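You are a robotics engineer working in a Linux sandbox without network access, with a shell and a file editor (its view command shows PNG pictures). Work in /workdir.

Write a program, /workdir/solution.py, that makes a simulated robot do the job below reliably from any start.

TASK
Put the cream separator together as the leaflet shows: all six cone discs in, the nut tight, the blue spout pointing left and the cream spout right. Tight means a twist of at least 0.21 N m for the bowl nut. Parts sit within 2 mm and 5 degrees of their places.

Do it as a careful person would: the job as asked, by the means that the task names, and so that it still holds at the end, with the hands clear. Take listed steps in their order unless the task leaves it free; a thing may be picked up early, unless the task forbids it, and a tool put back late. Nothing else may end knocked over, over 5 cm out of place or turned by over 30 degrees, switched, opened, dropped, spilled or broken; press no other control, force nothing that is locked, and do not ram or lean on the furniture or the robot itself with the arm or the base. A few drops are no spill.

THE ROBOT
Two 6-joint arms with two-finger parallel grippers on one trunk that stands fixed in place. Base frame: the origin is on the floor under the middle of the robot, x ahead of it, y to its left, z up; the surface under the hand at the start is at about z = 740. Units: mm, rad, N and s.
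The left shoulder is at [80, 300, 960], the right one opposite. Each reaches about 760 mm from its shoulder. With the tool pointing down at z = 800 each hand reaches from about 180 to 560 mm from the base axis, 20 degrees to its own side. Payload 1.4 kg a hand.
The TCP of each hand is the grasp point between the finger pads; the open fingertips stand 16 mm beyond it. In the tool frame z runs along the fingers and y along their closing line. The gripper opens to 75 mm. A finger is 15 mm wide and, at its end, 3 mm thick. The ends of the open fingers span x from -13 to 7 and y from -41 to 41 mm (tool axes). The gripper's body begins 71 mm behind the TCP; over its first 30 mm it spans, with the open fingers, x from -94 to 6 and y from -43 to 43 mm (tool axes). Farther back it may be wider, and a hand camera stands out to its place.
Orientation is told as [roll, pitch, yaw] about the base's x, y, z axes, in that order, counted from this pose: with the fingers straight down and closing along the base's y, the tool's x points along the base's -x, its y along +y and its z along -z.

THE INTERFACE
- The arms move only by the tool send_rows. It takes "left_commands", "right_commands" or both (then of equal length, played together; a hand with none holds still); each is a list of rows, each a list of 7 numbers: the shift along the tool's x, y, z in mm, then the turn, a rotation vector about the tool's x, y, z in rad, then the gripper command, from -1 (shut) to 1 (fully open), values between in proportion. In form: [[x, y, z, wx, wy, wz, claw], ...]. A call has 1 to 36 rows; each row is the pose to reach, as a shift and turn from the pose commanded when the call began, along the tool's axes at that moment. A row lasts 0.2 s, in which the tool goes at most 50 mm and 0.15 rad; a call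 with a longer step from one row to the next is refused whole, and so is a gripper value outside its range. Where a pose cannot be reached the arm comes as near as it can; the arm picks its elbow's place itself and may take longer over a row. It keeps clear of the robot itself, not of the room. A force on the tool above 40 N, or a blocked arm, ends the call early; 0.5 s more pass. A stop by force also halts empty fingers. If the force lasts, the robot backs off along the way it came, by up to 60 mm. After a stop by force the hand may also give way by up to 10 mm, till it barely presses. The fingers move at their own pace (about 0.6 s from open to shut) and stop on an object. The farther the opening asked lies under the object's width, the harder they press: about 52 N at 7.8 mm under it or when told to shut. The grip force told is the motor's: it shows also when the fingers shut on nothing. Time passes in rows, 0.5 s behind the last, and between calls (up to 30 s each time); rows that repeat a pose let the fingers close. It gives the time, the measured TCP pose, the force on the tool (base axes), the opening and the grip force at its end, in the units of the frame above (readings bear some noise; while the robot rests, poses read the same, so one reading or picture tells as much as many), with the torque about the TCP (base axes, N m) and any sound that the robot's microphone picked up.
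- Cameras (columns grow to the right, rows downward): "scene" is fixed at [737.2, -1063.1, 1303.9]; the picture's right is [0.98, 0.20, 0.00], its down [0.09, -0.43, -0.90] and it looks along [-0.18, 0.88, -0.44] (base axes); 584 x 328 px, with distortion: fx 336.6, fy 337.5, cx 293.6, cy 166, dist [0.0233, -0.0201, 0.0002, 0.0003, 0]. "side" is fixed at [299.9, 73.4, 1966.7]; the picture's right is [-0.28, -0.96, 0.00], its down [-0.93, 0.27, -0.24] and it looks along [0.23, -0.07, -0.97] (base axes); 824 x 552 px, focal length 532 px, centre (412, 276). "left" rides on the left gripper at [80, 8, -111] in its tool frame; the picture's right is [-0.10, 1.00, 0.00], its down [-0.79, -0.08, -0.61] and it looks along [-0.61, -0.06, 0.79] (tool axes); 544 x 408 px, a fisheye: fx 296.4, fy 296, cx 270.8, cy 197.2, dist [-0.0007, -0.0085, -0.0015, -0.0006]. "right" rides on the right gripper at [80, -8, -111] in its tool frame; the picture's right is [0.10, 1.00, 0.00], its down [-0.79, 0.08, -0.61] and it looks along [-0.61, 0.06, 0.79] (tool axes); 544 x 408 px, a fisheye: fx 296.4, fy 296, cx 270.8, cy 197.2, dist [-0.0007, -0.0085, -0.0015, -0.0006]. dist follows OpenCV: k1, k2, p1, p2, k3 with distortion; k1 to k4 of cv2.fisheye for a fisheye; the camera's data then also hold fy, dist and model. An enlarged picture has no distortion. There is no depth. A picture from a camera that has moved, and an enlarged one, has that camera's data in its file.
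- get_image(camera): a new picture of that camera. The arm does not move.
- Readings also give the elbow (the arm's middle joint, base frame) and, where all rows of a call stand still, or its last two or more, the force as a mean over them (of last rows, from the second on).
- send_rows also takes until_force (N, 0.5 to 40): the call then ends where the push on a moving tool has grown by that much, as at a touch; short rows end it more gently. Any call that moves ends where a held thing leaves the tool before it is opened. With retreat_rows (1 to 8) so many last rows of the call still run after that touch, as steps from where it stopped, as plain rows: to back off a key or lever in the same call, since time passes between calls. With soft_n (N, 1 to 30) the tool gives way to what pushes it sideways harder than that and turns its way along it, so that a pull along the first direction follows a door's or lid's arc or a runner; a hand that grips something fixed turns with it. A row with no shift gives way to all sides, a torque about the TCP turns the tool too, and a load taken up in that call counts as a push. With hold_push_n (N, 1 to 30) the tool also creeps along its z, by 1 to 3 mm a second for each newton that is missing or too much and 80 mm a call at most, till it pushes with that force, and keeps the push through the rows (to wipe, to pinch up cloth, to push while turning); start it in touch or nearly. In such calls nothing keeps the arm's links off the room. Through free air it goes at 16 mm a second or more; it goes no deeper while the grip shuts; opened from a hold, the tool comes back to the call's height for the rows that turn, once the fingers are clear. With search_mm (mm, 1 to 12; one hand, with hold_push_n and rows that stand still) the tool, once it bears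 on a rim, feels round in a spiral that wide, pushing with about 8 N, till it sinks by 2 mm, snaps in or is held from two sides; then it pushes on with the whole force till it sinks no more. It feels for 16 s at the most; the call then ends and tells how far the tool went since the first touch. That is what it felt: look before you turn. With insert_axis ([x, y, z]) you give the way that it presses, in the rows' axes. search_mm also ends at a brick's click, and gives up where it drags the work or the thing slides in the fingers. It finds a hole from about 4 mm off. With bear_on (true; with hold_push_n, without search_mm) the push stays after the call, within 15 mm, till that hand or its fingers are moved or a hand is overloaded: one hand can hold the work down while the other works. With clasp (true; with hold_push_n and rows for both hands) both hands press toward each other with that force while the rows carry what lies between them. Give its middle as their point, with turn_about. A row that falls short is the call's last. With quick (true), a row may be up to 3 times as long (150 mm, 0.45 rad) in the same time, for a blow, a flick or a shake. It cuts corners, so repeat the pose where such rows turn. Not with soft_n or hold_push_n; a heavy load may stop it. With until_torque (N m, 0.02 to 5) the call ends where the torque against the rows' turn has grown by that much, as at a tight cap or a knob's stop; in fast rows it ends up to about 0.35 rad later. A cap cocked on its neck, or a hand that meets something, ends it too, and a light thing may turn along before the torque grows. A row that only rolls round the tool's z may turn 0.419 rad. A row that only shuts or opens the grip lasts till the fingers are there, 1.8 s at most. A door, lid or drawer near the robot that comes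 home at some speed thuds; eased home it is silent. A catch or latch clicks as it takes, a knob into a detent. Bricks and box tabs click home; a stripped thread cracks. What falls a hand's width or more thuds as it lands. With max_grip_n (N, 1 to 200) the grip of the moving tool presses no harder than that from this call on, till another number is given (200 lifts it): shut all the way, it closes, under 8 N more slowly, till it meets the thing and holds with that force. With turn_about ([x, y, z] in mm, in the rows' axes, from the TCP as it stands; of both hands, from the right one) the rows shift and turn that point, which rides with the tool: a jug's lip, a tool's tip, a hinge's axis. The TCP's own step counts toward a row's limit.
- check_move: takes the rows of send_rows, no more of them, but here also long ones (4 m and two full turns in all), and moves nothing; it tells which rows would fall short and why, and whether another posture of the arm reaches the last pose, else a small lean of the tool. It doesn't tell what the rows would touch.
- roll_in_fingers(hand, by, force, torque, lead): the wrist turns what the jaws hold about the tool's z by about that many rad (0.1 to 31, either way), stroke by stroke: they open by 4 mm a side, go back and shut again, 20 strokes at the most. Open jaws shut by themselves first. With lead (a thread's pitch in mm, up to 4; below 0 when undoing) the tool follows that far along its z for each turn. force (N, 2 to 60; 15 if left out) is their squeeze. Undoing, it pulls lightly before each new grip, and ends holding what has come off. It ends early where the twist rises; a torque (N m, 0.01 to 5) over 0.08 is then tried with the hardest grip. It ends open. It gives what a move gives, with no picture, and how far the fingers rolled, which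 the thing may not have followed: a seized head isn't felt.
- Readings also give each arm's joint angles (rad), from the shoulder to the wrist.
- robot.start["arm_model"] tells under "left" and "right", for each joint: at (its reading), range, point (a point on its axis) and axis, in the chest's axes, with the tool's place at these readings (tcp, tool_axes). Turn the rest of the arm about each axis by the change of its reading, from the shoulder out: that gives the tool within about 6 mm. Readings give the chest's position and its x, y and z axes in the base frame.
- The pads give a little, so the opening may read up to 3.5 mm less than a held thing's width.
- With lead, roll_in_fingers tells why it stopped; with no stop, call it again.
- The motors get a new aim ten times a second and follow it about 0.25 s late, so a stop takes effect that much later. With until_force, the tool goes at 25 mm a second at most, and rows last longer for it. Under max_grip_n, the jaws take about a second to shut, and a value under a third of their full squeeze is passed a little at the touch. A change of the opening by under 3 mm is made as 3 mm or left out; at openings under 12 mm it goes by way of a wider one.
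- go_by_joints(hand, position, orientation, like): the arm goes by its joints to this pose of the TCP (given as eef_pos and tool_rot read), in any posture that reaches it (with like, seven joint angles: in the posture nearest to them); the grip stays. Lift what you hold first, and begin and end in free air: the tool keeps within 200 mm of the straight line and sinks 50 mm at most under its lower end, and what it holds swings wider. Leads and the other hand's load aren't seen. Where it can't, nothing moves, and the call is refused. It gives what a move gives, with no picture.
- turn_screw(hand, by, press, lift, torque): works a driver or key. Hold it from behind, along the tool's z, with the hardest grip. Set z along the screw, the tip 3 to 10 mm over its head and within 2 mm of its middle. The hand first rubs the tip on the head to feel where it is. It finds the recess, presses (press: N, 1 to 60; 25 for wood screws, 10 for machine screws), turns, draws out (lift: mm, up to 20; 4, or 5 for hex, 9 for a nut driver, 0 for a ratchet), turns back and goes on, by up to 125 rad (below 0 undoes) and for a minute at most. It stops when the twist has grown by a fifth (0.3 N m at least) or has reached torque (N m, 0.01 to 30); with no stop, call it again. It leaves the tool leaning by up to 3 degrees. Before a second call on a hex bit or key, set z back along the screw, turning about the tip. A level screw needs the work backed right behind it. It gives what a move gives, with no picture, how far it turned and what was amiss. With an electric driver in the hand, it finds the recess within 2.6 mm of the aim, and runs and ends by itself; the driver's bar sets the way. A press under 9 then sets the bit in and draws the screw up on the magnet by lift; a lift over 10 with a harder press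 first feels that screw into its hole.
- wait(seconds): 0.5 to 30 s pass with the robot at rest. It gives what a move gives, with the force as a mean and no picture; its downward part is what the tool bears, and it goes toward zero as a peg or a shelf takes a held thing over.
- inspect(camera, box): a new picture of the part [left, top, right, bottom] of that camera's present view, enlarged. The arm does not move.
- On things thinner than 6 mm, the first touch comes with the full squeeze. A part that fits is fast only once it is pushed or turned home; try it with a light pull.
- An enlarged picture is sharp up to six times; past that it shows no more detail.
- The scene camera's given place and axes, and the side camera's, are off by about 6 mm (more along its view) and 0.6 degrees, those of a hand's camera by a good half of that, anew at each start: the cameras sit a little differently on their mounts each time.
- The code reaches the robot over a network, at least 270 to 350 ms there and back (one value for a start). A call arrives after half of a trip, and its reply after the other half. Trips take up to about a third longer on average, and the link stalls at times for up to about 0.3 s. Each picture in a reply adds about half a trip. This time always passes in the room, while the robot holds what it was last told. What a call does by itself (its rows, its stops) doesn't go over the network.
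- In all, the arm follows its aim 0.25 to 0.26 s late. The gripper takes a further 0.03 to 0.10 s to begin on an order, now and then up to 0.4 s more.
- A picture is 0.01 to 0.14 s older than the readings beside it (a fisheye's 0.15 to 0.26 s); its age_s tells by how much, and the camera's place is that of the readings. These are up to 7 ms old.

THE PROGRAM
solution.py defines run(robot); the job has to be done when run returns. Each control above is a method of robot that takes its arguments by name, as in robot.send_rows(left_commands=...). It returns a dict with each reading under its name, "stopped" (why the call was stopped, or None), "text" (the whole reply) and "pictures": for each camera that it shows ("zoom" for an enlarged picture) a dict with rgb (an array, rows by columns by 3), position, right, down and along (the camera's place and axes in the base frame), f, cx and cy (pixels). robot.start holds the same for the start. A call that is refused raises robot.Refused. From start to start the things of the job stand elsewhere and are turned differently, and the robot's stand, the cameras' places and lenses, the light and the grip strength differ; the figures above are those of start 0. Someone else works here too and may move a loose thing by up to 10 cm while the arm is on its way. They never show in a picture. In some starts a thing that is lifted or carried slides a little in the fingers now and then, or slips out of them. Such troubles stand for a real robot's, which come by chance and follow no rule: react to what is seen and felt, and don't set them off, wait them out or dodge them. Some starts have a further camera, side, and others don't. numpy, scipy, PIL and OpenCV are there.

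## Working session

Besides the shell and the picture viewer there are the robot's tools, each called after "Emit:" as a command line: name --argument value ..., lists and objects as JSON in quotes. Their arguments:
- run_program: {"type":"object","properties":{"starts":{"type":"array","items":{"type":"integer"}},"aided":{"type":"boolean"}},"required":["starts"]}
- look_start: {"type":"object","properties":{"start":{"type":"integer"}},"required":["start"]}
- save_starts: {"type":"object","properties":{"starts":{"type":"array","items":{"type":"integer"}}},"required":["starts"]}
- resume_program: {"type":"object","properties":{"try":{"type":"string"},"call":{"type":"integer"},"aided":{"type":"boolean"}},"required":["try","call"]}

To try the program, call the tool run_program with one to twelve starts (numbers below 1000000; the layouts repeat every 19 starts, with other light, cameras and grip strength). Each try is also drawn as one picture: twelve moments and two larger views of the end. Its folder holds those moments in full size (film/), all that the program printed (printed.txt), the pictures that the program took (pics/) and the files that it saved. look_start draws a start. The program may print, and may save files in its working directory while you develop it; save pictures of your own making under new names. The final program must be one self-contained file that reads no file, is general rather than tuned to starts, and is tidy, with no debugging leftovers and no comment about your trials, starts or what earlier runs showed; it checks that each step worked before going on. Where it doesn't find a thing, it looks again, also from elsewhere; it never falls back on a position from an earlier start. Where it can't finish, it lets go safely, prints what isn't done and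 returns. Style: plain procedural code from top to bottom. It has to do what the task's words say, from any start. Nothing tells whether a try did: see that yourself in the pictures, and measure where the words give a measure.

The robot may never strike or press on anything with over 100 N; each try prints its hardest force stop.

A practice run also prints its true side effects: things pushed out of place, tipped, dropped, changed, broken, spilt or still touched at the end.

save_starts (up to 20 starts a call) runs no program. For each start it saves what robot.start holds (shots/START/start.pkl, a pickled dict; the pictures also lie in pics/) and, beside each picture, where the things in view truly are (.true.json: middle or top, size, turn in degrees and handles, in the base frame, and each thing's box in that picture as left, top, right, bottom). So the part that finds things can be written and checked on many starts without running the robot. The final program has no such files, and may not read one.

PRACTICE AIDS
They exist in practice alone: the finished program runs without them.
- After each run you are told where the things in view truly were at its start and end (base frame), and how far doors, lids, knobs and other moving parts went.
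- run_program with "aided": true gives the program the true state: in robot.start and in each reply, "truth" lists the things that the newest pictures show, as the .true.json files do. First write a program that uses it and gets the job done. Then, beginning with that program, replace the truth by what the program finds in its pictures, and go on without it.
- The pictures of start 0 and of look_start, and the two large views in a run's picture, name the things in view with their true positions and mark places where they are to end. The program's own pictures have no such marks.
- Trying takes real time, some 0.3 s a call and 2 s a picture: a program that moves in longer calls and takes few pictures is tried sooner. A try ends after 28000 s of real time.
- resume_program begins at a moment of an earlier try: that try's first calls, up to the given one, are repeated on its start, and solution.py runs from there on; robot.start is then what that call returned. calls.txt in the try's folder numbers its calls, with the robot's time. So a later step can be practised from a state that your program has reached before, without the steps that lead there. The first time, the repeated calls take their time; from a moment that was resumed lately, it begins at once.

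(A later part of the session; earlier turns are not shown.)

```bash
cd /workdir && cat src/11_handling.py
```

```text
# ---------------------------------------------------------------- handling the parts

SEEN, THREAD = 0.42, 2.0
OTHER = {'left': 'right', 'right': 'left'}


def shows(picture, name):
    """Whether a part shows near its believed place. One that is held and fits poorly is sought more widely."""
    before = world.mean.copy(), world.cov.copy()
    fit = observe(picture, name, SEEN)
    if world.parts[name].on in SIDE and fit < 0.66:
        after, (world.mean, world.cov), need = (world.mean, world.cov), before, max(SEEN, fit + 0.1)
        slacken(name, 3, 6)
        if observe(picture, name, need) >= need:
            return True
        world.mean, world.cov = after
    return fit >= SEEN


def look(hand, *names, wide=False):
    """Takes one picture, and tells for each of the parts whether it shows near its believed place."""
    picture = take_picture(hand, None if wide else zoom_box(hand, names))
    return [shows(picture, name) for name in names]


def parking(hand):
    """Out of the other hand's way, with the separator in the camera's view."""
    place = np.array([370, 400 * SIDE[hand], 1060])
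    way = (part_pose('base')[:3, 3] if 'base' in world.parts else [620, 0, 0]) - place
    return pose(place, tool_axes(60 * DEG, np.arctan2(way[1], way[0]) + 30 * DEG * SIDE[hand]))


def park(hand):
    if np.linalg.norm(difference(parking(hand), tool_pose(hand)) * [1, 1, 1, 300, 300, 300]) > 50:
        travel(hand, parking(hand), 75)


def holds(hand, name):
    width = GRIP[kind_of(name)].width
    return max(width - 4, 0.4 * width) < world.arms[hand].opening < width + 4


def foot_of(name):
    return part_pose(name)[2, 3] - part_pose('base')[2, 3]


def below(name):
    """The last part on the base that shows beneath this one."""
    earlier = [other for other in ORDER[1:ORDER.index(name)] if other not in ('nut', 'float')]
    return [other for other in earlier if other in world.parts and world.parts[other].on == 'base'][-1:]


def look_from_both(hand, name):
    """Both hands look at a part over the base; tells whether either saw it together with what it goes on."""
    lower = below(name)
    near = look(hand, name, *(['base'] if ORDER.index(name) < ORDER.index('cream spout') else []), *lower)
    far = look(OTHER[hand], 'base', *lower, name)
    return near[0] and any(near[1:]) or far[-1] and any(far[:-1])


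def let_go(hand, name):
    """Opens, and rises till the fingers are clear of the part."""
    way = GRIP[kind_of(name)]
    believe(name, None, part_pose(name), spread_of(2, 4, 2, 2))
    set_grip(hand, way.opening)
    move(hand, drawn_in(hand, raised(tool_pose(hand), way.top - way.low + 25)), step=15)


def lose(hand, name):
    print(f'The {kind_of(name)} has left the fingers.')
    del world.parts[name]
    set_grip(hand, GRIP[kind_of(name)].opening)


def reach_for(hand, name, grip, opening):
    """Brings the fingers to a grip on a part, by sight; False if the part isn't there or is beyond reach."""
    def tool(height):
        return raised(upright(part_pose(name)) @ grip, height)

    park(OTHER[hand])
    travel(hand, drawn_in(hand, tool(75)), opening)
    loosen(name, spread_of(3, 2, 0.5, 2))
    if not look(hand, name, wide=True)[0]:
        del world.parts[name]
        return False
    if reach_margin(hand, tool(0)) < -1:
        return False
    above = GRIP[kind_of(name)].top - carry_points(grip, FINGER_CORNER)[2] + 10
    move(hand, tool(above), step=25)
    look(hand, name)
    settle(hand, tool(above), 2, 2)
    flat = 0 < carry_points(grip, FINGER_CORNER)[2] < 2
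    move(hand, tool(2 * flat), step=10, free=opening > 0 and not flat)
    settle(hand, tool(2 * flat), tries=3 if opening else 0, free=not flat)
    if flat:
        follow(hand, [tool(0)] * 5, np.linspace(0, 1, 5)[:, None] * [0, 0, -2])
    return True


def look_after(hand, name, T):
    """Looks for a part that was slid to about T."""
    believe(name, None, T, spread_of(14, 0.5, 0.3, 12))
    travel(hand, view_of(hand, T[:3, 3] + [0, 0, 50]), 75)
    if not look(hand, name, wide=True)[0]:
        del world.parts[name]


def draw_near(name):
    """Slides a part that is too far for a proper grip toward the robot; False if there is no way to."""
    step = plan_drawing(name, 45)
    if step is None:
        return name == 'hood' and 'milk spout' in world.parts and cup_near()
    hand, way = step.hand, GRIP[kind_of(name)]
    if reach_for(hand, name, step.grip, step.opening):
        if step.opening:
            set_grip(hand, 0, way.force)
        start, T = tool_pose(hand), upright(part_pose(name))
        path = [start] * 5 + eased(start, shifted(start, step.way), 6)
        press = np.array([0, 0, 0.6 * WEIGHT[kind_of(name)] if step.opening else -1.5])
        follow(hand, path, np.minimum(1, np.arange(len(path)) / 4)[:, None] * press)
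        ease_off(hand)
        set_grip(hand, step.opening)
        move(hand, drawn_in(hand, raised(tool_pose(hand), 30)), step=12)
        look_after(hand, name, shifted(T, 0.8 * step.way))
    return True


def cup_near():
    """Draws the hood, where no finger reaches it, nearer with the milk spout held over its neck, and puts that back."""
    step, cup = plan_cupping(), 'milk spout'
    if step is None:
        return False
    hand, home = step.hand, upright(part_pose(cup))

    def tool(height):
        return cup_tool(inverse(local_pose(cup)), step.yaw, step.way, height)

    if take(hand, cup, step.grip) and carry(hand, cup, drawn_in(hand, tool(50))):
        move(hand, tool(38), step=12)
        loosen('hood', spread_of(3, 0, 0))
        if all(look(hand, 'hood', cup)):
            move(hand, tool(0), step=8, free=False)
            settle(hand, tool(0), 2, 2, free=False)
            move(hand, shifted(tool(0), 55 * step.way), step=6, free=False)
            move(hand, shifted(tool(45), 48 * step.way), step=8, free=False)
            believe('hood', None, shifted(upright(part_pose('hood')), 48 * step.way), spread_of(14, 0.5, 0.3))
        set_down(hand, cup, home)
        look_after(hand, 'hood', upright(part_pose('hood')))
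    return True


def take(hand, name, grip):
    """Picks a part up, and finds how it sits in the fingers."""
    way, on_base = GRIP[kind_of(name)], world.parts[name].on == 'base'
    if not reach_for(hand, name, grip, way.opening):
        return False
    set_grip(hand, 0, way.force)
    if not holds(hand, name):
        let_go(hand, name)
        return False
    rise = max(10, WAY_DOWN[name].arrival - foot_of(name)) if on_base else 40
    believe(name, hand, inverse(tool_pose(hand)) @ part_pose(name), spread_of(1, 1, 1.5, 1))
    move(hand, drawn_in(hand, raised(tool_pose(hand), rise)), step=12)
    if not holds(hand, name):
        lose(hand, name)
        return False
    slacken(name, 1.2, 3)
    look(hand, name)
    return True


def carry(hand, name, goal):
    """Takes the held part to a pose of the tool; False if it slips out on the way."""
    for _ in range(3):
        arrived = travel(hand, goal)
        if not holds(hand, name):
            lose(hand, name)
            return False
        if arrived:
            break
    return True


def set_down(hand, name, spot):
    """Sets the held part on the bench, pointing as the spot does if the hand can turn so far."""
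    kind, grip = kind_of(name), inverse(local_pose(name))
    spot = raised(spot, max(0, 1 - carry_points(grip, FINGER_CORNER)[2]))
    if name not in POINTING:
        tools = spot @ pose(axes=spin(2, TURNS)) @ grip
        spot = spot @ pose(axes=spin(2, TURNS[np.argmin(effort(hand, kind, tools, raised(tools, 30), spot, obstacles()))]))
    if carry(hand, name, drawn_in(hand, raised(spot @ grip, 35))):
        move(hand, raised(spot @ grip, -1), step=10, free=False)
        let_go(hand, name)
        T = upright(part_pose(name))
        believe(name, None, raised(T, TABLE - T[2, 3]), spread_of(4, 0.5, 0.3, 2))


def put_aside(hand, name):
    """Sets the held part down on the free place nearest to the middle of the bench."""
    spots = free_spots(name, obstacles())
    if spots:
        spot, costs = min(spots, key=lambda s: s[1].min() + np.linalg.norm(s[0][:2, 3] - [450, 0]) / 50)
        set_down(hand, name, spot @ pose(axes=spin(2, TURNS[costs.argmin()])))


def over_base(hand, name, yaw, height, aside=(0, 0)):
    """The tool's pose that has the held part on the spindle's line, slanted no more than the reach demands."""
    kind, T = kind_of(name), shifted(on_axis(height, yaw), [*aside, 0])
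    for slant in np.arange(0, GRIP[kind].slant + 7 * DEG, DEG):
        tool = slanted(kind, T, inverse(local_pose(name)), slant)
        if joints_for(hand, tool)[1] > 7:
            break
    return tool


def wiggle(hand, tool, sideways, down):
    """Presses the held part lightly down from where it is, and nudges it to all sides."""
    angles = 2.83 * (np.arange(18) // 2)
    forces = np.c_[sideways * np.cos(angles), sideways * np.sin(angles), np.full(18, -down)]
    follow(hand, [tool] * 20, np.vstack([forces, [(0, 0, -down)] * 2]))


def lower(hand, name, yaw, height):
    """Lowers the held part to a height on the spindle; False if it stays caught."""
    for sideways, down in ((0, 0), (1.5, 1.5), (2.5, 2), (3.5, 3)):
        if sideways:
            wiggle(hand, over_base(hand, name, yaw, foot_of(name)), sideways, down)
        move(hand, over_base(hand, name, yaw, height), step=9, free=False)
        if foot_of(name) < height + 6.5 or not holds(hand, name):
            return True
    return False


def opening_for(name):
    """How far off the spindle's line the middle of the rim lies that a part goes into."""
    if ORDER.index(name) <= ORDER.index('milk spout'):
        return np.zeros(2)
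    return (part_pose(below(name)[0])[:3, 3] - on_axis(WAY_DOWN[name].seat)[:3, 3])[:2]


def line_up(hand, name, yaw, height, within=0.9):
    """Brings the held part over its place by sight."""
    for attempt in range(3):
        slacken(name, 1.3 * (1 + attempt), 1.8 * (1 + attempt))
        seen = look_from_both(hand, name)
        goal = over_base(hand, name, yaw, height, opening_for(name))
        near = np.linalg.norm(difference(goal, tool_pose(hand))[:2]) < 4
        settle(hand, goal, within, 4)
        if near and seen:
            break


def thread_on(hand, name, yaws):
    """Lowers the held part over the spindle."""
    down = WAY_DOWN[name]
    for yaw in np.resize(yaws, 4):
        line_up(hand, name, yaw, down.arrival)
        move(hand, over_base(hand, name, yaw, down.hover), step=12)
        line_up(hand, name, yaw, down.hover, 0.7)
        if all(lower(hand, name, yaw, height) for height in down.gates):
            break
        move(hand, over_base(hand, name, yaw, down.arrival), step=12)
    ease_off(hand)


def poise(hand, name, yaw, inward, aside):
    """Brings the held part to just over the rim beneath it, or that much inward of its middle and aside. The arm
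    misses by much the same whenever it comes the same way, so each dip is aimed off by the mean miss so far."""
    def goal():
        middle = opening_for(name)
        place = middle * max(0, 1 - inward / (np.linalg.norm(middle) + 1e-9)) + aside
        return over_base(hand, name, yaw, WAY_DOWN[name].hover, place)

    def on_line(within):
        error = difference(part_pose(name), goal() @ local_pose(name))
        return np.linalg.norm(error[:2]) < within and error[2] < 3 and np.linalg.norm(error[3:]) < 1.2 * DEG

    lead = np.zeros(6)
    for count in range(1, 13):
        dip(hand, nudged(goal(), lead))
        lead -= np.clip(difference(tool_pose(hand), goal()) / min(count, 3), -5, 5)
        if count == 1 or on_line(0.4 + 0.03 * count):
            slacken(name, 0.5, 0.5)
            look_from_both(hand, name)
            if on_line(0.5 + 0.04 * count) or not holds(hand, name):
                return


def nest(hand, name, yaws):
    """Lowers the held part into the rim beneath it, as near to the spindle's line as the play allows.
    Feet and rims are not quite round, so a part that catches is lifted and tried turned by a few degrees."""
    down = WAY_DOWN[name]
    line_up(hand, name, yaws[0], down.arrival, 1.2)
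    for attempt, yaw in enumerate(np.resize(yaws, 8)):
        aside = 0.6 * (attempt > 1) * np.array([np.cos(2.4 * attempt), np.sin(2.4 * attempt)])
        poise(hand, name, yaw, 3 if name == 'float' else 0.5 * (attempt == 0), aside)
        sink(hand, foot_of(name) - down.seat + 0.5)
        if foot_of(name) > down.seat + 1:
            sink(hand, 2.5)
        if foot_of(name) > down.seat + 2.5 and attempt > 1:
            wiggle(hand, over_base(hand, name, yaw, foot_of(name), opening_for(name)), 0.5, 0.8)
        slacken(name, 0.5, 0.7)
        if name != 'milk spout':
            loosen(below(name)[0], spread_of(0.4, 0, 0))
        look_from_both(hand, name)
        if foot_of(name) < down.seat + 2.5 or not holds(hand, name):
            return
        sink(hand, -8)


def set_on(hand, name):
    """Brings the held part over the spindle, lowers it and lets go; False if it doesn't get there."""
    turns = np.zeros(1) if name in POINTING else np.arange(96) * 3.75 * DEG
    costs = base_effort(hand, name, pose(axes=spin(2, turns)) @ inverse(local_pose(name)), obstacles(), spare=3)
    if not np.isfinite(costs).any():
        put_aside(hand, name)
        return False
    choices = [np.flatnonzero((np.arange(len(turns)) - costs.argmin()) % 6 == k) for k in (0, 2, 4, 1, 5, 3)]
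    yaws = [POINTING.get(name, 0) + turns[c[costs[c].argmin()]] for c in choices if np.isfinite(costs[c]).any()]
    if not carry(hand, name, over_base(hand, name, yaws[0], WAY_DOWN[name].arrival)):
        return False
    (thread_on if WAY_DOWN[name].gates else nest)(hand, name, yaws)
    let_go(hand, name)
    return True


def ring_shows(hand):
    """Whether the ring's black shows round the foot of the spindle."""
    picture = take_picture(hand, zoom_box(hand, ['base']))
    observe(picture, 'base', SEEN)
    x, y = pixels_of(picture, carry_points(inverse(eye_pose(picture)) @ seated('ring'), circle(34.5, 3.5, 48))).T
    darkest = cv2.erode(cv2.blur(picture['rgb'], (3, 3)).max(2), np.ones((5, 5), np.uint8))
    return np.mean(picture['free'][y, x] & (darkest[y, x] < 0.55 * np.median(picture['rgb']))) > 0.35


def check_seat(hand, name, T):
    """Looks where a part that was let go at T has come to rest on the base; it is forgotten if it isn't there."""
    seat, T = WAY_DOWN[name].seat, inverse(part_pose('base')) @ T
    fall, play = max(0, T[2, 3] - seat), 0.7 if kind_of(name) in ON_SPINDLE else 2
    unsure = 0.2 if name == 'float' else 1.5
    for other in below(name) if play > 1 else []:
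        loosen(other, spread_of(0.7, 0, 0, 0.5))
    believe(name, 'base', pose([0, 0, seat], spin(2, yaw_of(T))), spread_of(play, unsure, unsure, 3))
    if play > 1 or name == 'ring':
        travel(hand, view_of(hand, on_axis(seat + 20)[:3, 3]), 75)
    if name == 'ring':
        if not ring_shows(hand):
            del world.parts[name]
        return
    if not look_from_both(hand, name):
        believe(name, 'base', pose([0, 0, seat + fall / 2 + 5], spin(2, yaw_of(T))), spread_of(3, fall / 2 + 8, 5, 5))
        if not look_from_both(hand, name) or name in DISCS and foot_of(name) < seat - 2.5:
            del world.parts[name]
            return
    if name == 'float':
        park(hand)
        travel(OTHER[hand], view_of(OTHER[hand], on_axis(seat + 20)[:3, 3]), 75)
        look(OTHER[hand], 'chamber', name)
    if name != 'nut' and np.isfinite(miss(name)):
        pin(name, seat)


def miss(name):
    """How far a part is off its place, in shares of what is allowed; infinite if it doesn't sit on the base."""
    if name not in world.parts or world.parts[name].on != 'base':
        return np.inf
    T, seat = local_pose(name), WAY_DOWN[name].seat
    if T[2, 3] - seat > (5 if name == 'float' else 2.4) or lean_of(T) > (6 if name in DISCS else 3.5) * DEG:
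        return np.inf
    aside = 0 if kind_of(name) in ON_SPINDLE else np.linalg.norm(T[:2, 3])
    return max(aside / 2, abs(wrap(yaw_of(T) - POINTING.get(name, yaw_of(T)))) / (5 * DEG))


def view_of(hand, point):
    """A pose from which the hand's camera looks down on a point, past the fingers."""
    way = point - shoulder(hand)
    heading = np.arctan2(way[1], way[0])
    axes = tool_axes(38 * DEG, heading)
    return drawn_in(hand, pose(point + spin(2, heading) @ [-220, 0, 140] - axes @ CAMERA_ON_HAND, axes))


def nut_tool(foot, heading):
    return on_axis(foot + 1.5, heading) @ grip_pose('nut', 75 * DEG)


def widest_swing(hand):
    """The headings, clockwise, through which a hand can best carry the nut round."""
    headings = np.arange(140, -141, -5) * DEG
    tools = nut_tool(NUT_DOWN, headings)
    costs = effort(hand, 'nut', tools, raised(tools, 20), on_axis(NUT_DOWN), obstacles('nut'))
    costs[np.abs(joints_for(hand, tools)[0][:, 4]) > 56 * DEG] = np.inf
    for count in range(26, 7, -1):
        sums = np.convolve(np.minimum(costs, 1e3), np.ones(count), 'valid')
        first = np.argmin(sums)
        if costs[first:first + count].max() < 3:
            return headings[first:first + count]
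    return headings[:0]


def tighten():
    """Screws the nut down stroke by stroke, till it stands on the hood and twice in a row stops the hand's turn."""
    swings = {hand: widest_swing(hand) for hand in SIDE}
    hand = max(SIDE, key=lambda hand: len(swings[hand]))
    arm, swing = world.arms[hand], swings[hand]
    if not len(swing):
        return False
    park(OTHER[hand])
    foot, stops, gripped = foot_of('nut'), 0, False
    for stroke in range(50):
        if gripped:
            heading = np.arctan2(*tool_pose(hand)[1::-1, 2])
            headings = np.linspace(heading, swing[0], 3 + int(abs(swing[0] - heading) / 0.13))
            follow(hand, nut_tool(foot, np.r_[headings[1:], swing[0]]), free=True)
        else:
            reset_lead(arm)
            travel(hand, drawn_in(hand, nut_tool(foot + 25, swing[len(swing) // 2])), 50)
            look_from_both(hand, 'nut')
            foot = foot_of('nut')
            move(hand, nut_tool(foot + 16, swing[0]))
            look_from_both(hand, 'nut')
            move(hand, nut_tool(foot, swing[0]), step=10)
        settle(hand, nut_tool(foot, swing[0]))
        set_grip(hand, 0, 30)
        gripped, push = holds(hand, 'nut'), np.tile([0, 0, -1.5 if stroke < 3 else -0.3], (len(swing), 1))
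        free = gripped and follow(hand, nut_tool(foot, swing[1:]), push, until_torque=0.3)
        turned = swing[0] - np.arctan2(*tool_pose(hand)[1::-1, 2])
        gripped = holds(hand, 'nut') and abs(tool_pose(hand)[2, 3] - nut_tool(foot, 0)[2, 3]) < 5
        ease_off(hand)
        set_grip(hand, 50)
        foot = max(NUT_DOWN, foot - THREAD * turned / (2 * np.pi))
        believe('nut', 'base', pose([0, 0, foot]), spread_of(0.3, 1.5, 0.5))
        if not gripped:
            move(hand, raised(tool_pose(hand), 25), step=12, free=False)
        elif not free or stroke % 4 == 3:
            look_from_both(hand, 'nut')
            foot = foot_of('nut')
        stops = stops + 1 if gripped and not free and foot < NUT_DOWN + 1.5 else 0
        if stops == 2:
            break
    move(hand, raised(tool_pose(hand), 25), step=12)
    return stops == 2
```

```bash
cd /workdir && cat src/12_job.py dev/full.py dev/mk.sh dev/st2.py; cat dev/up.py
```

```text
# ---------------------------------------------------------------- the job

# Where a hand goes to look over the bench: x, y toward its own side, z, tilt and heading toward its own side.
FIRST_VIEWS = [(350, 330, 1030, 12, 15), (340, 230, 1030, 18, -35), (360, 300, 1020, 36, -12)]
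OTHER_VIEWS = [(430, 380, 1050, 25, 25), (440, 180, 1080, 30, -30), (300, 150, 1000, 8, -40)]


def survey(views):
    pictures = []
    for hand in SIDE:
        park(OTHER[hand])
        for x, y, z, tilt, heading in views:
            travel(hand, pose([x, y * SIDE[hand], z], tool_axes(tilt * DEG, heading * DEG * SIDE[hand])), 75)
            pictures.append(mask_hand(take_picture(hand)))
    return pictures


def first_look():
    """Finds how the cameras sit, the base and the parts."""
    pictures = []
    for hand, arm in world.arms.items():
        pictures.append(dict(world.robot.start['pictures'][hand], hand=hand, stance=stance(), opening=arm.opening))
        observe_fingers(pictures[-1])
        anchor(hand)
    for hand in SIDE:
        for x, y, z, tilt, heading in FIRST_VIEWS:
            move(hand, pose([x, y * SIDE[hand], z], tool_axes(tilt * DEG, heading * DEG * SIDE[hand])))
            pictures.append(take_picture(hand))
        observe_fingers(pictures[-3])
        move(hand, parking(hand))
    pictures = [mask_hand(picture) for picture in pictures]
    if not find_base(pictures):
        return False
    find_missing(pictures)
    note_fixtures()
    discs = sorted((world.parts[name] for name in DISCS if name in world.parts), key=lambda part: part.T[0, 3])
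    for name, part in zip(DISCS, discs):
        world.parts[name], world.slots[name] = part, part.slot
    return True


def find_again(name):
    """Looks over the bench anew, where any part may have been moved, and at last for this part on the base."""
    for views in (FIRST_VIEWS, OTHER_VIEWS):
        pictures = survey(views)
        known = {other: part_pose(other) for other, part in world.parts.items() if part.on is None and other != 'base'}
        for other in known:
            loosen(other, spread_of(2, 0, 0, 2))
            borne_out(pictures, other)
        find_missing(pictures)
        for other in known.keys() - world.parts.keys():
            believe(other, None, known[other], spread_of(3, 0.5, 0.3, 2))
        if name in world.parts:
            return True
    park('left')
    travel('right', view_of('right', seated(name)[:3, 3]))
    check_seat('right', name, seated(name))
    return name in world.parts


def find_tube(name):
    """Looks down on a spout whose tube has stayed hidden behind it."""
    place = part_pose(name)[:3, 3] + [0, 0, 70]
    for hand in sorted(SIDE, key=lambda hand: np.linalg.norm(shoulder(hand) - place)):
        if name not in world.tube_seen:
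            park(OTHER[hand])
            travel(hand, view_of(hand, place), 75)
            look(hand, name, wide=True)


def make_ready(name):
    """Finds a part, and shifts it on the bench till a hand can take it straight to the base; gives that step."""
    for _ in range(12):
        if name not in world.parts and not find_again(name) or miss(name) < 0.6:
            return None
        if name in POINTING and world.parts[name].on is None:
            find_tube(name)
        step = plan(name)
        if step is None:
            if world.parts[name].on == 'base' or not draw_near(name):
                return None
        elif step.spot is None:
            return step
        elif take(step.hand, name, step.grip):
            set_down(step.hand, name, step.spot)
    return None


def fit(name):
    """Gets one part into its place, and sets it anew if it is near the limits of what is allowed."""
    for attempt in range(7):
        step = make_ready(name)
        if step and take(step.hand, name, step.grip) and set_on(step.hand, name):
            check_seat(step.hand, name, part_pose(name))
        if not step or miss(name) < 0.7 + 0.1 * attempt:
            break
    return np.isfinite(miss(name)) and (name != 'nut' or tighten())


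def run(robot):
    start_belief(robot)
    left_to_do = list(ORDER)
    try:
        found = first_look()
        while found and left_to_do and fit(left_to_do[0]):
            if left_to_do.pop(0) == 'nut':
                for name in ('chamber', 'float', 'can'):
                    make_ready(name)
    except robot.Refused as refusal:
        print('The robot refused a call:', refusal)
    for hand in SIDE:
        if held_by(hand):
            put_aside(hand, held_by(hand))
        if 'base' in world.parts:
            park(hand)
    amiss = [name for name in ORDER if name in left_to_do or miss(name) > 1]
    print('Not done: ' + ', '.join(amiss) if amiss else 'The separator is put together.')
# ---- tracing of the whole job
DBG.save=True
def _pl(r,name):
    if r is not None:
        G=upright(part_pose(name))@r.grip; say('PLAN',name,r.hand,'tilt %.0f head %.0f cost %.1f'%(np.arccos(-G[2,2])/DEG,np.arctan2(G[1,2],G[0,2])/DEG,r.cost),'spot',None if r.spot is None else short(r.spot),'slack %.0f'%joints_for(r.hand,G)[1])
    else: say('PLAN',name,'NONE')
watched('plan',_pl)
watched('set_grip',lambda r,h,o,f=200: o==0 and tell(h,'gripped'))
watched('lower',lambda r,h,n,y,z: tell(h,'lowered %s to %.0f is %.1f off %s lean %.1f'%(r,z,foot_of(n),part_pose(n)[:2,3]-on_axis(foot_of(n))[:2,3],lean_of(part_pose(n))/DEG)))
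_follow=follow
def follow(hand,path,forces=None,opening=None,free=False,**o):
    r=_follow(hand,path,forces,opening,free,**o)
    if forces is not None: tell(hand,('stroke' if o else 'wiggled')+' %s'%r)
    return r
def _si(r,h,n,T):
    say('SITS',n,'%.2f'%miss(n),*((local_pose(n)[:3,3],'lean %.1f yaw %.1f'%(lean_of(local_pose(n))/DEG,yaw_of(local_pose(n))/DEG)) if n in world.parts else ()))
    if DBG.truth: say('TRUTH',' | '.join('%s %s z%.0f t%s%s'%(k,T[:2,3],T[2,3],t['tilt'],' y%s'%t['yaw'] if 'spout' in k or k=='nut' else '') for k,T,t in true_things(DBG.truth) if np.linalg.norm(T[:2,3]-part_pose('base')[:2,3])<25 and (k==kind_of(n) or k in('hood','nut','necked disc') or ORDER.index(n)>10>1 and k not in('disc','ring'))),'axis',on_axis(WAY_DOWN[n].seat)[:3,3])
    if ORDER.index(n)>10: say('STACK',*[local_pose(o)[:2,3] for o in ORDER[10:] if o in world.parts and world.parts[o].on=='base'])
watched('check_seat',_si)
def _held(tag,n):
    T=inverse(part_pose('base'))@part_pose(n); say(tag,n,T[:3,3],'axis',T[:2,2]/DEG,*(['yaw %.1f'%(yaw_of(T)/DEG)] if n in POINTING else []))
watched('line_up',lambda r,h,n,*a:_held('lined',n))
_let_go=let_go
def let_go(h,n): _held('LETGO',n); _let_go(h,n)
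watched('plan_drawing',lambda r,n,d:say('DRAW',n,short(r),*(() if r is None else ('tilt %.0f'%(np.arccos(-r.grip[2,2])/DEG),'from',part_pose(n)[:3,3]))))
def _ti(r):
    if DBG.truth: say('TRUTH',[t for t in DBG.truth if 'nut' in t['name']])
watched('tighten',_ti)
watched('ring_shows',lambda r,h:say('RING',r))
watched('dip',lambda r,h,T:_held('dip',held_by(h)))
watched('poise',lambda r,h,n,*a:(_held('poised',n),say('opening',opening_for(n))))
watched('sink',lambda r,h,d:_held('sunk %.0f'%d,held_by(h)))
watched('turn_spout',lambda r,n,v:DBG.quiet or say('TURNED',n,v.argmax()*2,'%.2f %.2f'%(v.max(),v[0])))
def _ro(r,h,g,o):
    poses=np.array([T for a,b in zip([tool_pose(h)]+r,r) for T in between(a,b,15,0.1)]); n=held_by(h); balls=np.vstack(hand_balls(h,o)+((part_balls(kind_of(n),local_pose(n)),) if n else ()))
    g=gap(poses,balls,obstacles()); m=reach_margin(h,poses).min()
    if g.min()<10 or m<0: say('route',h[0],[tuple(T[:3,3].round().astype(int).tolist()) for T in r],'gap %.0f (ends %.0f %.0f) reach %.1f'%(g.min(),g[0],g[-1],m))
watched('route',_ro)
for n in ('take','set_on','set_down','tighten','find_again','draw_near','make_ready','put_aside','cup_near'): traced(n)
traced('first_look',quiet=True,after=lambda r:say('missing',[n for n in ORDER if n not in world.parts]))
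traced('find_missing',quiet=True)
traced('fit',before=lambda n:(checkpoint(n+' clock %.0f'%DBG.clock)))
_run=run
def run(robot):
    t0=time.strftime('%H:%M'); _run(Counted(robot)); say('END clock',DBG.clock); print('calls',DBG.calls,'clock',DBG.clock,'wall',t0,time.strftime('%H:%M'))
_pin=pin
def pin(n,h):
    a=local_pose(n); _pin(n,h)
    if world.parts[n].on=='base' and ORDER.index(n)>9: say('PIN',n,a[:3,3]-[0,0,h],a[:2,2]/DEG,'>',local_pose(n)[:2,3])
traced('find_tube',after=lambda r,n:say('TUBE',world.tube_seen))
_run2=run
def run(robot):
    _run2(robot)
    import resource; say('PEAK',resource.getrusage(0).ru_maxrss//1024)
    say('FINAL',*['%s %s'%(o,local_pose(o)[:2,3]) for o in ORDER[10:] if o in world.parts and world.parts[o].on=='base'])
#!/bin/bash
cd /workdir
cat src/[0-9]*.py dev/dbg.py "$@" > solution.py
exec(open('tub3.py').read().split("def spout_views")[0])
D=pickle.load(open('/workdir/tmp/stack.pkl','rb'))
SEAT=dict(zip(ORDER[10:],(100,136,172,198,220)))
def skew(v): return np.cross(np.eye(3),v)
def joint(o,fix=None,rounds=4,collect=None,tube=False):
    p=o['pic']; 
    if 'soft' not in p: find_edges(p); del p['thin'],p['direction']
    names=[n for n in SEAT if n in o['truth'] and n!='float']; B=o['B'].copy(); off={n:o['truth'][n][:2]*(fix is not None) for n in names}
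    for half in (5,4,3,3)[:rounds]:
        P={'base':B,**{n:B@pose([*off[n],SEAT[n]],spin(2,o['truth'][n][4]*DEG)) for n in names}}
        rows=[];res=[];wts=[];meta=[]
        for k,(n,T) in enumerate(P.items()):
            bl=[s for m,Q in P.items() if m!=n for s in solids(m,Q)]
            E=part_edges(n,n,T,2.0,bl); pts=carry_points(T,E[0]); px=project(p,pts); at=np.clip(px.round().astype(int),0,543); keep=p['free'][at[:,1],at[:,0]]
            pixels,normals,w,moves=drawn(p,T,E)
            if len(pixels)<3: continue
            d,clear=edge_offsets(p,pixels,normals,half); a=np.einsum('ni,nik->nk',normals,moves)
            J=np.zeros((len(d),6+2*len(names))); J[:,:3]=a[:,:3]; J[:,3:6]=a[:,3:]+np.cross(T[:3,3]-B[:3,3],a[:,:3])
            if k: J[:,4+2*k:6+2*k]=a[:,:3]@B[:3,:2]
            rows.append(J);res.append(d);wts.append(w*clear); L=E[0][keep]; r=np.hypot(*L[:,:2].T); aw=a[:,:3]@T[:3,:3]
            meta+=[(n,r[i],L[i,2],(aw[i,:2]@L[i,:2])/max(r[i],1e-6),aw[i,2],abs(E[1][keep][i,2])>0.05,pixels[i]) for i in range(len(d))]
        J,d,w=np.vstack(rows),np.concatenate(res),np.concatenate(wts); step=np.zeros(J.shape[1])
        S=np.diag([5.**-2]*3+[(1*DEG)**-2]*3+[(fix or 3.)**-2]*(2*len(names))); e=np.r_[np.zeros(6),np.concatenate([off[n]-o['truth'][n][:2]*(fix is not None) for n in names])]
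        for _ in range(5):
            t=w/(1+((d-J@step)/(half/5))**2)*0.4/0.35**2; H=(J*t[:,None]).T@J+S; step=np.linalg.solve(H,J.T@(t*d)-S@e)
        B=nudged(B,step[:6])
        for k,n in enumerate(names): off[n]=off[n]+step[6+2*k:8+2*k]
    if collect is not None: collect.append((J,d-J@step,t,meta,S))
    return B,off
def score(tag=''):
    E={}
    for o in D:
        B,off=joint(o); eye=inverse(B)[:2,3]; u=-eye/np.linalg.norm(eye); v=np.array([-u[1],u[0]])*SIDE[o['hand']]
        for n in off: e=off[n]-o['truth'][n][:2]; E.setdefault(n,[]).append([e@v,e@u])
    for n,e in E.items(): e=np.array(e); print(tag,n,len(e),'lateral %.2f sd %.2f  along %.2f sd %.2f'%(e[:,0].mean(),e[:,0].std(),e[:,1].mean(),e[:,1].std()))
if __name__=='__main__': score()
import sys,glob,re,os
for d in sorted(glob.glob('/workdir/runs/%s*'%sys.argv[1])):
    L=open(d+'/trace.txt').read().split('\n'); n=k=0; print(os.path.basename(d)[4:]); last=''
    for i,l in enumerate(L):
        if '> set_on' in l: n=k=0
        if ' poised ' in l: n+=1; po=re.search(r'\[([^\[]*?)\] axis',l)[1].split()[:2]
        if ' dip ' in l: k+=1
        m=re.search(r'LETGO (milk|cream|chamber|can|float)\D*\[(.*?)\] axis \[(.*?)\](.*)',l)
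        if m and n: last='%s x%d/%d po[%s] go[%s] ax[%s]'%(m[1],n,k,' '.join(po),' '.join(m[2].split()),' '.join(m[3].split()))
        m=re.search(r'SITS (milk|cream|chamber|can|float)\D*? (\S+)(?: \[(.*?)\] lean (\S+) yaw (\S+))?$',l)
        if m and (len(sys.argv)<3 or m[1] in sys.argv[2:]):
            t=[x for x in L[i+1].split('TRUTH')[-1].split('axis')[0].split('|') if m[1] in x and not (m[1]=='float' and 'chamber' in x)]
            print('  ',last,'->',m[2],'[%s]'%' '.join((m[3] or '').split()[:2]),m[5] if m[1] in 'milk cream' else '','T',re.sub(r'spout|z\d+| t0','',' '.join(t[0].split()[1:])) if t else '')
```

```bash
cd /workdir && cat dev/dbg.py; echo -----; cat dev/st1.py; echo -----; cat dev/st4.py; echo ----; sed -n 1,30p dev/tub3.py; cat dev/res.py; ls runs | tail -20
```

```text
# ---- development aids (never part of the final program)
import pickle, time, functools
NAME={'sealing ring':'ring','cone disc':'disc','bowl hood':'hood','bowl nut':'nut','float chamber':'chamber','milk can':'can'}
DBG=SimpleNamespace(n=0,save=True,quiet=False,moves=False,log=[],calls=0,last=None,lines=[],depth=0,echo=False,clock=0,truth=False)
np.set_printoptions(suppress=True,precision=1,linewidth=170)
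def say(*a):
    line=' '.join(str(x) for x in a); DBG.lines.append('[%d] '%DBG.calls+'  '*DBG.depth+line)
    if DBG.echo: print(DBG.lines[-1])
    else: open('trace.txt','a').write(DBG.lines[-1]+'\n')
def true_things(tr):
    out=[]
    for t in tr:
        k=NAME.get(t['name'],t['name'])
        if k not in SECTION: continue
        y=t['yaw']*DEG; c=np.array(t['centre'][:2])
        if k.endswith('spout'): c=c-37*np.array([np.cos(y),np.sin(y)])
        out.append([k,pose([*c,t['foot_top_z'][0]],spin(2,y)),t])
    return out
_match=match
def match(picture,expected,prior,edges_at):
    r=_match(picture,expected,prior,edges_at); DBG.match=(r[0],expected,edges_at); return r
_refine=refine
def refine(picture,T,expected,prior,edges_at):
    r=_refine(picture,T,expected,prior,edges_at); DBG.match=(r[0],expected,edges_at); return r
_observe=observe_solid
def observe_solid(picture,name,shape,need):
    fit=_observe(picture,name,shape,need); T,E,edges_at=DBG.match
    if DBG.quiet: return fit
    DBG.n+=1; W=eye_pose(picture)@T
    say('see#%d'%DBG.n,picture['hand'][0],'z' if picture.get('model') is None else 'w',name+'-tube'*(shape=='tube'),'fit %.2f'%fit,'OK' if fit>=need else 'NO','at',W[:3,3],'axis',W[:2,2]/DEG,*(['yaw %.1f'%(yaw_of(W)/DEG)] if 'spout' in name else []),'inno',difference(T,E)[:3])
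    if DBG.save:
        im=(255*(picture['rgb']/255.)**0.7).astype(np.uint8)
        for u in drawn(picture,T,edges_at(T,5))[0]: cv2.circle(im,(int(u[0]*8),int(u[1]*8)),6,(0,255,0) if fit>=need else (255,0,0),-1,cv2.LINE_AA,3)
        im=np.ascontiguousarray(im[::-1,::-1]); cv2.putText(im,'%d %s %.2f'%(DBG.n,name,fit),(4,16),0,0.55,(255,255,0),1)
        cv2.imwrite('see_%03d.jpg'%DBG.n,im[...,::-1],[1,80])
    return fit
def tell(hand,what=''):
    a=world.arms[hand]; T=tool_pose(hand)
    say(what,hand[0],'tcp',T[:3,3],'open %.1f'%a.opening,'F',a.force,'M',np.round(a.torque*100))
def truth_now(*kinds):
    r=world.robot.get_image(camera='side' if 'side' in world.robot.start['pictures'] else 'scene')
    for k,T,t in true_things(r.get('truth',[])):
        if k in kinds: say('TRUE',k,T[:3,3],'top',t['foot_top_z'][1],'tilt',t['tilt'],'yaw',t['yaw'])
def snap(tag,cam='scene',X=None,half=25):
    p=world.robot.start['pictures'][cam]; c=project(p,carry_points(inverse(camera_pose(p)),np.array(X,float)))
    im=world.robot.inspect(camera=cam,box=[int(c[0]-half),int(c[1]-half),int(c[0]+half),int(c[1]+half)])['pictures']['zoom']['rgb']
    cv2.imwrite('snap_%s.jpg'%tag,(255*(im/255.)**0.7).astype(np.uint8)[...,::-1])
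def checkpoint(tag):
    d={k:v for k,v in vars(world).items() if k!='robot'}; d['_start']=world.robot.start; d['_calls']=DBG.calls
    d['_start']={k:v for k,v in d['_start'].items() if k!='pictures'}|{'pictures':{c:{k:v for k,v in p.items() if k!='rgb'} for c,p in d['_start']['pictures'].items()}}
    pickle.dump(d,open('world_%03d.pkl'%DBG.calls,'wb')); say('CHECKPOINT',tag)
class Counted:
    def __init__(s,robot,start=None): s.r=robot; s.start=start or robot.start; s.Refused=robot.Refused
    def __getattr__(s,k):
        f=getattr(s.r,k)
        def g(**kw):
            DBG.calls+=1; r=f(**kw); DBG.last=r; DBG.clock=r.get('clock',DBG.clock)
            if r.get('truth'): DBG.truth=r['truth']
            if r.get('stopped'): say('STOPPED',r['stopped'])
            if r.get('sound'): say('SOUND',r['sound'])
            if k=='wait': say('wait')
            return r
        return g
def restore(robot,path):
    d=pickle.load(open(path,'rb')); DBG.calls=d.pop('_calls'); st=d.pop('_start'); vars(world).update(d); world.robot=Counted(robot,st)
    if 'left_eef_pos' in robot.start: note(robot.start)
def short(x):
    if isinstance(x,SimpleNamespace): return '{'+' '.join('%s=%s'%(k,'%.0f'%(v/DEG) if k in('tilt','heading','slant') else short(v)) for k,v in vars(x).items())+'}'
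    if isinstance(x,np.ndarray): return '<%s y%.0f>'%(x[:3,3].round(),yaw_of(x)/DEG) if x.shape==(4,4) else str(x) if x.size<8 else '..'
    if isinstance(x,(float,np.floating)): return '%.1f'%x
    if isinstance(x,(list,tuple)): return '('+','.join(short(v) for v in x[:4])+')'
    if isinstance(x,dict): return '..'
    return getattr(x,'__name__',None) or str(x)
def traced(name,quiet=False,after=None,before=None):
    if name not in globals(): return
    f=globals()[name]
    def g(*a,**k):
        if before: before(*a,**k)
        say('>',name,*map(short,a)); DBG.depth+=1; q=DBG.quiet; DBG.quiet=q or quiet
        try: r=f(*a,**k)
        finally: DBG.depth-=1; DBG.quiet=q
        if r is not None: say('<',name,short(r))
        if after: after(r,*a,**k)
        return r
    globals()[name]=g
def watched(name,after):
    if name not in globals(): return
    f=globals()[name]
    def g(*a,**k):
        r=f(*a,**k); after(r,*a,**k); return r
    globals()[name]=g
-----
exec(open('tub3.py').read().split("def spout_views")[0])
out=[]
for d in sorted(glob.glob('/workdir/runs/04[346]_start*')):
    if not os.path.exists(d+'/calls.txt'): continue
    L=open(d+'/trace.txt').read().split('\n'); cur=None; free=False; pend=None
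    calls=[int(l.split()[0]) for l in open(d+'/calls.txt') if l.split()[-1] in('inspect','get_image')]
    files=sorted([f for f in glob.glob(d+'/pics/*.json') if not os.path.basename(f).startswith('000')],key=lambda f:int(os.path.basename(f).split('_')[0]))
    if len(calls)!=len(files): print('skip',d); continue
    F=dict(zip(calls,files)); run=int(d.split('start')[-1]); axis=np.array({1:(650,-150),3:(600,0),5:(600,0),7:(650,-50),12:(650,-50),15:(650,-50),10:(650,50),13:(650,50),16:(650,-100),17:(600,-200)}.get(run%19,(600,-100)))-[5,0]
    for l in L:
        m=re.match(r'\[(\d+)\] CHECKPOINT',l)
        if m: cur=d+'/world_%03d.pkl'%int(m[1])
        if re.search('LETGO (nut|milk|cream|chamber|float|can)',l): free=True; pend=None
        m=re.match(r'\[(\d+)\]\s+see#(\d+) (\w) (\w) base fit (\S+) OK',l)
        if m and free and int(m[1]) in F: pend=(m[3],m[4],F[int(m[1])],int(m[2]))
        if 'TRUTH' in l and free and pend and ' axis' in l:
            free=False; tr={}
            for t in l.split('TRUTH')[1].split(' axis')[0].split('|'):
                q=re.match(r'\s*([a-z ]+) \[(.*?)\] z(\d+) t(\d+)(?: y(\S+))?',t)
                if q and q[1] in ORDER[8:]: tr[q[1]]=np.r_[np.array(q[2].split(),float)-axis,float(q[3])-740,float(q[4]),float(q[5] or 0)]
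            if any(v[3]>0 or k in ORDER[10:] and abs(v[2]-WAY_DOWN[k].seat)>1 for k,v in tr.items()) or 'milk spout' not in tr: continue
            w=pickle.load(open(cur,'rb')); st=w.pop('_start'); w['tube_seen']=set(); vars(world).update(w)
            for k in list(world.parts):
                if k!='base': del world.parts[k]
            for k,v in tr.items(): believe(k,'base',pose(v[:3],spin(2,v[4]*DEG)),spread_of(1,.3,.2,1))
            h,z,f,i=pend; h={'l':'left','r':'right'}[h]; p=dict(st['pictures'][h]) if z=='w' else {}; p.update(json.load(open(f))); p['rgb']=cv2.imread(f[:-4]+'png')[...,::-1].copy()
            a=world.arms[h]; a.read=shifted(camera_pose(p),a.bias)@inverse(a.mount); a.joints=backward(shifted(a.read,-shoulder(h)))[0]
            reset_slot(a.plays[0],spread_of(1.5,1.5,.3,.3)); p=mask_hand(dict(p,hand=h,stance=stance(),opening=75))
            if observe(p,'base')>0.5:
                out.append(dict(run=os.path.basename(d),no=i,hand=h,B=seen_pose(p,'base'),truth=tr,pic={k:v for k,v in p.items() if k in('rgb','f','fy','cx','cy','model','dist','free')}))
pickle.dump(out,open('/workdir/tmp/stack.pkl','wb')); print(len(out),{o['pic']['rgb'].shape for o in out},np.percentile([o['pic']['f'] for o in out],[0,50,100]))
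-----
exec(open('tub3.py').read().split("def spout_views")[0])
out=[];RES={};CFG=eval(sys.argv[1])
for d in sorted(glob.glob('/workdir/runs/04[346]_start*')):
    if not os.path.exists(d+'/calls.txt'): continue
    L=open(d+'/trace.txt').read().split('\n'); cur=None; free=False; pend=None
    calls=[int(l.split()[0]) for l in open(d+'/calls.txt') if l.split()[-1] in('inspect','get_image')]
    files=sorted([f for f in glob.glob(d+'/pics/*.json') if not os.path.basename(f).startswith('000')],key=lambda f:int(os.path.basename(f).split('_')[0]))
    if len(calls)!=len(files): print('skip',d); continue
    F=dict(zip(calls,files)); run=int(d.split('start')[-1]); axis=np.array({1:(650,-150),3:(600,0),5:(600,0),7:(650,-50),12:(650,-50),15:(650,-50),10:(650,50),13:(650,50),16:(650,-100),17:(600,-200)}.get(run%19,(600,-100)))-[5,0]
    for l in L:
        m=re.match(r'\[(\d+)\] CHECKPOINT',l)
        if m: cur=d+'/world_%03d.pkl'%int(m[1])
        if re.search('LETGO (nut|milk|cream|chamber|float|can)',l): free=True; pend=None
        m=re.match(r'\[(\d+)\]\s+see#(\d+) (\w) (\w) base fit (\S+) OK',l)
        if m and free and int(m[1]) in F: pend=(m[3],m[4],F[int(m[1])],int(m[2]))
        if 'TRUTH' in l and free and pend and ' axis' in l:
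            free=False; tr={}
            for t in l.split('TRUTH')[1].split(' axis')[0].split('|'):
                q=re.match(r'\s*([a-z ]+) \[(.*?)\] z(\d+) t(\d+)(?: y(\S+))?',t)
                if q and q[1] in ORDER[8:]: tr[q[1]]=np.r_[np.array(q[2].split(),float)-axis,float(q[3])-740,float(q[4]),float(q[5] or 0)]
            if any(v[3]>0 or k in ORDER[10:] and abs(v[2]-WAY_DOWN[k].seat)>1 for k,v in tr.items()) or 'milk spout' not in tr: continue
            w=pickle.load(open(cur,'rb')); st=w.pop('_start'); w['tube_seen']=set(); vars(world).update(w)
            for k in list(world.parts):
                if k!='base': del world.parts[k]
            for k,v in tr.items(): believe(k,'base',pose(v[:3],spin(2,v[4]*DEG)),spread_of(1,.3,.2,1))
            h,z,f,i=pend; h={'l':'left','r':'right'}[h]; p=dict(st['pictures'][h]) if z=='w' else {}; p.update(json.load(open(f))); p['rgb']=cv2.imread(f[:-4]+'png')[...,::-1].copy()
            a=world.arms[h]; a.read=shifted(camera_pose(p),a.bias)@inverse(a.mount); a.joints=backward(shifted(a.read,-shoulder(h)))[0]
            reset_slot(a.plays[0],spread_of(1.5,1.5,.3,.3)); p=mask_hand(dict(p,hand=h,stance=stance(),opening=75))
            if 1:
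                kept=world.mean.copy(),world.cov.copy(); names=[k for k in ORDER[10:] if k in tr and k!='float']
                for cfg in CFG:
                    world.mean,world.cov=kept[0].copy(),kept[1].copy(); p['doubt']=cfg[0]; reset_slot(a.plays[0],spread_of(2,2,cfg[1],cfg[1])); world.parts.pop('hood',0); world.parts.pop('necked disc',0)
                    for k in names: believe(k,'base',pose([0,0,WAY_DOWN[k].seat],spin(2,tr[k][4]*DEG)),spread_of(1.5,cfg[2],cfg[2]/2,1))
                    fits=[observe_solid(p,k,k,0.42) for k in ['base']+names]
                    eye=inverse(seen_pose(p,'base'))[:2,3]; u=-eye/np.linalg.norm(eye); v=np.array([-u[1],u[0]])*SIDE[h]
                    for k,f in zip(names,fits[1:]): e=local_pose(k)[:2,3]-tr[k][:2]; RES.setdefault(cfg,{}).setdefault(k,[]).append([e@v,e@u,f<0.42])
            if 0:
                out.append(dict(run=os.path.basename(d),no=i,hand=h,B=seen_pose(p,'base'),truth=tr,pic={k:v for k,v in p.items() if k in('rgb','f','fy','cx','cy','model','dist','free')}))

for cfg in CFG: print(cfg,' | '.join('%s %.2f~%.2f %.2f~%.2f no %d'%(k[:5],np.mean(e,0)[0],np.std(e,0)[0],np.mean(e,0)[1],np.std(e,0)[1],np.sum(e,0)[2]) for k,e in RES[cfg].items()))
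----
exec(open('tub2.py').read().split("if __name__")[0])
import re
DBG.save=False; DBG.quiet=True
def spout_views(d):
    L=open(d+'/trace.txt').read().split('\n'); cur=None
    calls=[int(l.split()[0]) for l in open(d+'/calls.txt') if l.split()[-1] in('inspect','get_image')]
    files=sorted([f for f in glob.glob(d+'/pics/*.json') if not os.path.basename(f).startswith('000')],key=lambda f:int(os.path.basename(f).split('_')[0]))
    if len(calls)!=len(files): print('mismatch',d,len(calls),len(files)); return
    F=dict(zip(calls,files))
    for l in L:
        m=re.match(r'\[(\d+)\] CHECKPOINT',l)
        if m: cur=d+'/world_%03d.pkl'%int(m[1])
        m=re.match(r'\[(\d+)\]\s+see#(\d+) (\w) (\w) (\w+ spout) fit (\S+) OK at \[(.*?)\] axis \[(.*?)\] yaw (\S+)',l)
        if not m: continue
        h={'l':'left','r':'right'}[m[3]]; fs=[F[int(m[1])]] if int(m[1]) in F else []
        if not fs: continue
        w=pickle.load(open(cur,'rb')); st=w.pop('_start'); vars(world).update(w)
        p=dict(st['pictures'][h]) if m[4]=='w' else {}; p.update(json.load(open(fs[0]))); p['rgb']=cv2.imread(fs[0][:-4]+'png')[...,::-1].copy()
        a=world.arms[h]; a.read=shifted(camera_pose(p),a.bias)@inverse(a.mount); a.joints=backward(shifted(a.read,-shoulder(h)))[0]; reset_slot(a.plays[0],spread_of(1.2,1,.17,.17))
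        ax=np.array(m[8].split(),float)*DEG; T=pose(np.array(m[7].split(),float),turn([-ax[1],ax[0],0])@spin(2,float(m[9])*DEG))
        for k in list(world.parts):
            if k!='base' and world.parts[k].on!='base': del world.parts[k]
        believe(m[5],None,T,spread_of(1,1,.3,.5)); p=mask_hand(dict(p,hand=h,stance=stance(),opening=40))
        yield int(m[2]),m[5],p,T,m[4]
if __name__=='__main__':
  out={'milk spout':[], 'cream spout':[]}
  for d in sorted(glob.glob('/workdir/runs/04[0-3]_start*'))[int(sys.argv[1])::2]:
    if not os.path.exists(d+'/trace.txt') or not os.path.exists(d+'/calls.txt'): continue
    s=int(d.split('start')[1]); k=0
    for i,n,p,T,z in spout_views(d):
import sys,glob,re,os
for d in sorted(glob.glob('/workdir/runs/%s_*'%sys.argv[1])):
    L=open(d+'/trace.txt').read().split('\n'); P=open(d+'/printed.txt').read().strip().split('\n')
    takes={}
    for l in L:
        m=re.search(r'> (take|draw_near|put_aside|find_again|set_down) (?:left |right )?([a-z]+(?: \d)?)',l)
        if m: takes.setdefault(m[2],[]).append(m[1][0] if m[1]!='find_again' else 'F')
    odd=' '.join('%s:%s'%(k,''.join(v)) for k,v in takes.items() if len(v)>1)
    st=[l for l in L if 'STACK' in l]
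    print(os.path.basename(d)[9:],'L%d'%(int(d.split('start')[-1])%19),'|',odd,'| strokes',sum('stroke' in l for l in L),'stops',sum('STOPPED' in l and 'torque' not in l for l in L),'|',' / '.join(p[:70] for p in P[-4:] if p),'|',re.sub(r'\s+',' ',st[-1].split('STACK')[1]) if st else '')
043_start73
043_start75
044_start61
044_start68
044_start70
044_start71
044_start72
044_start77
044_start83
044_start85
045_start0
046_start100
046_start102
046_start105
046_start108
046_start110
046_start94
046_start96
046_start98
047_start0
```

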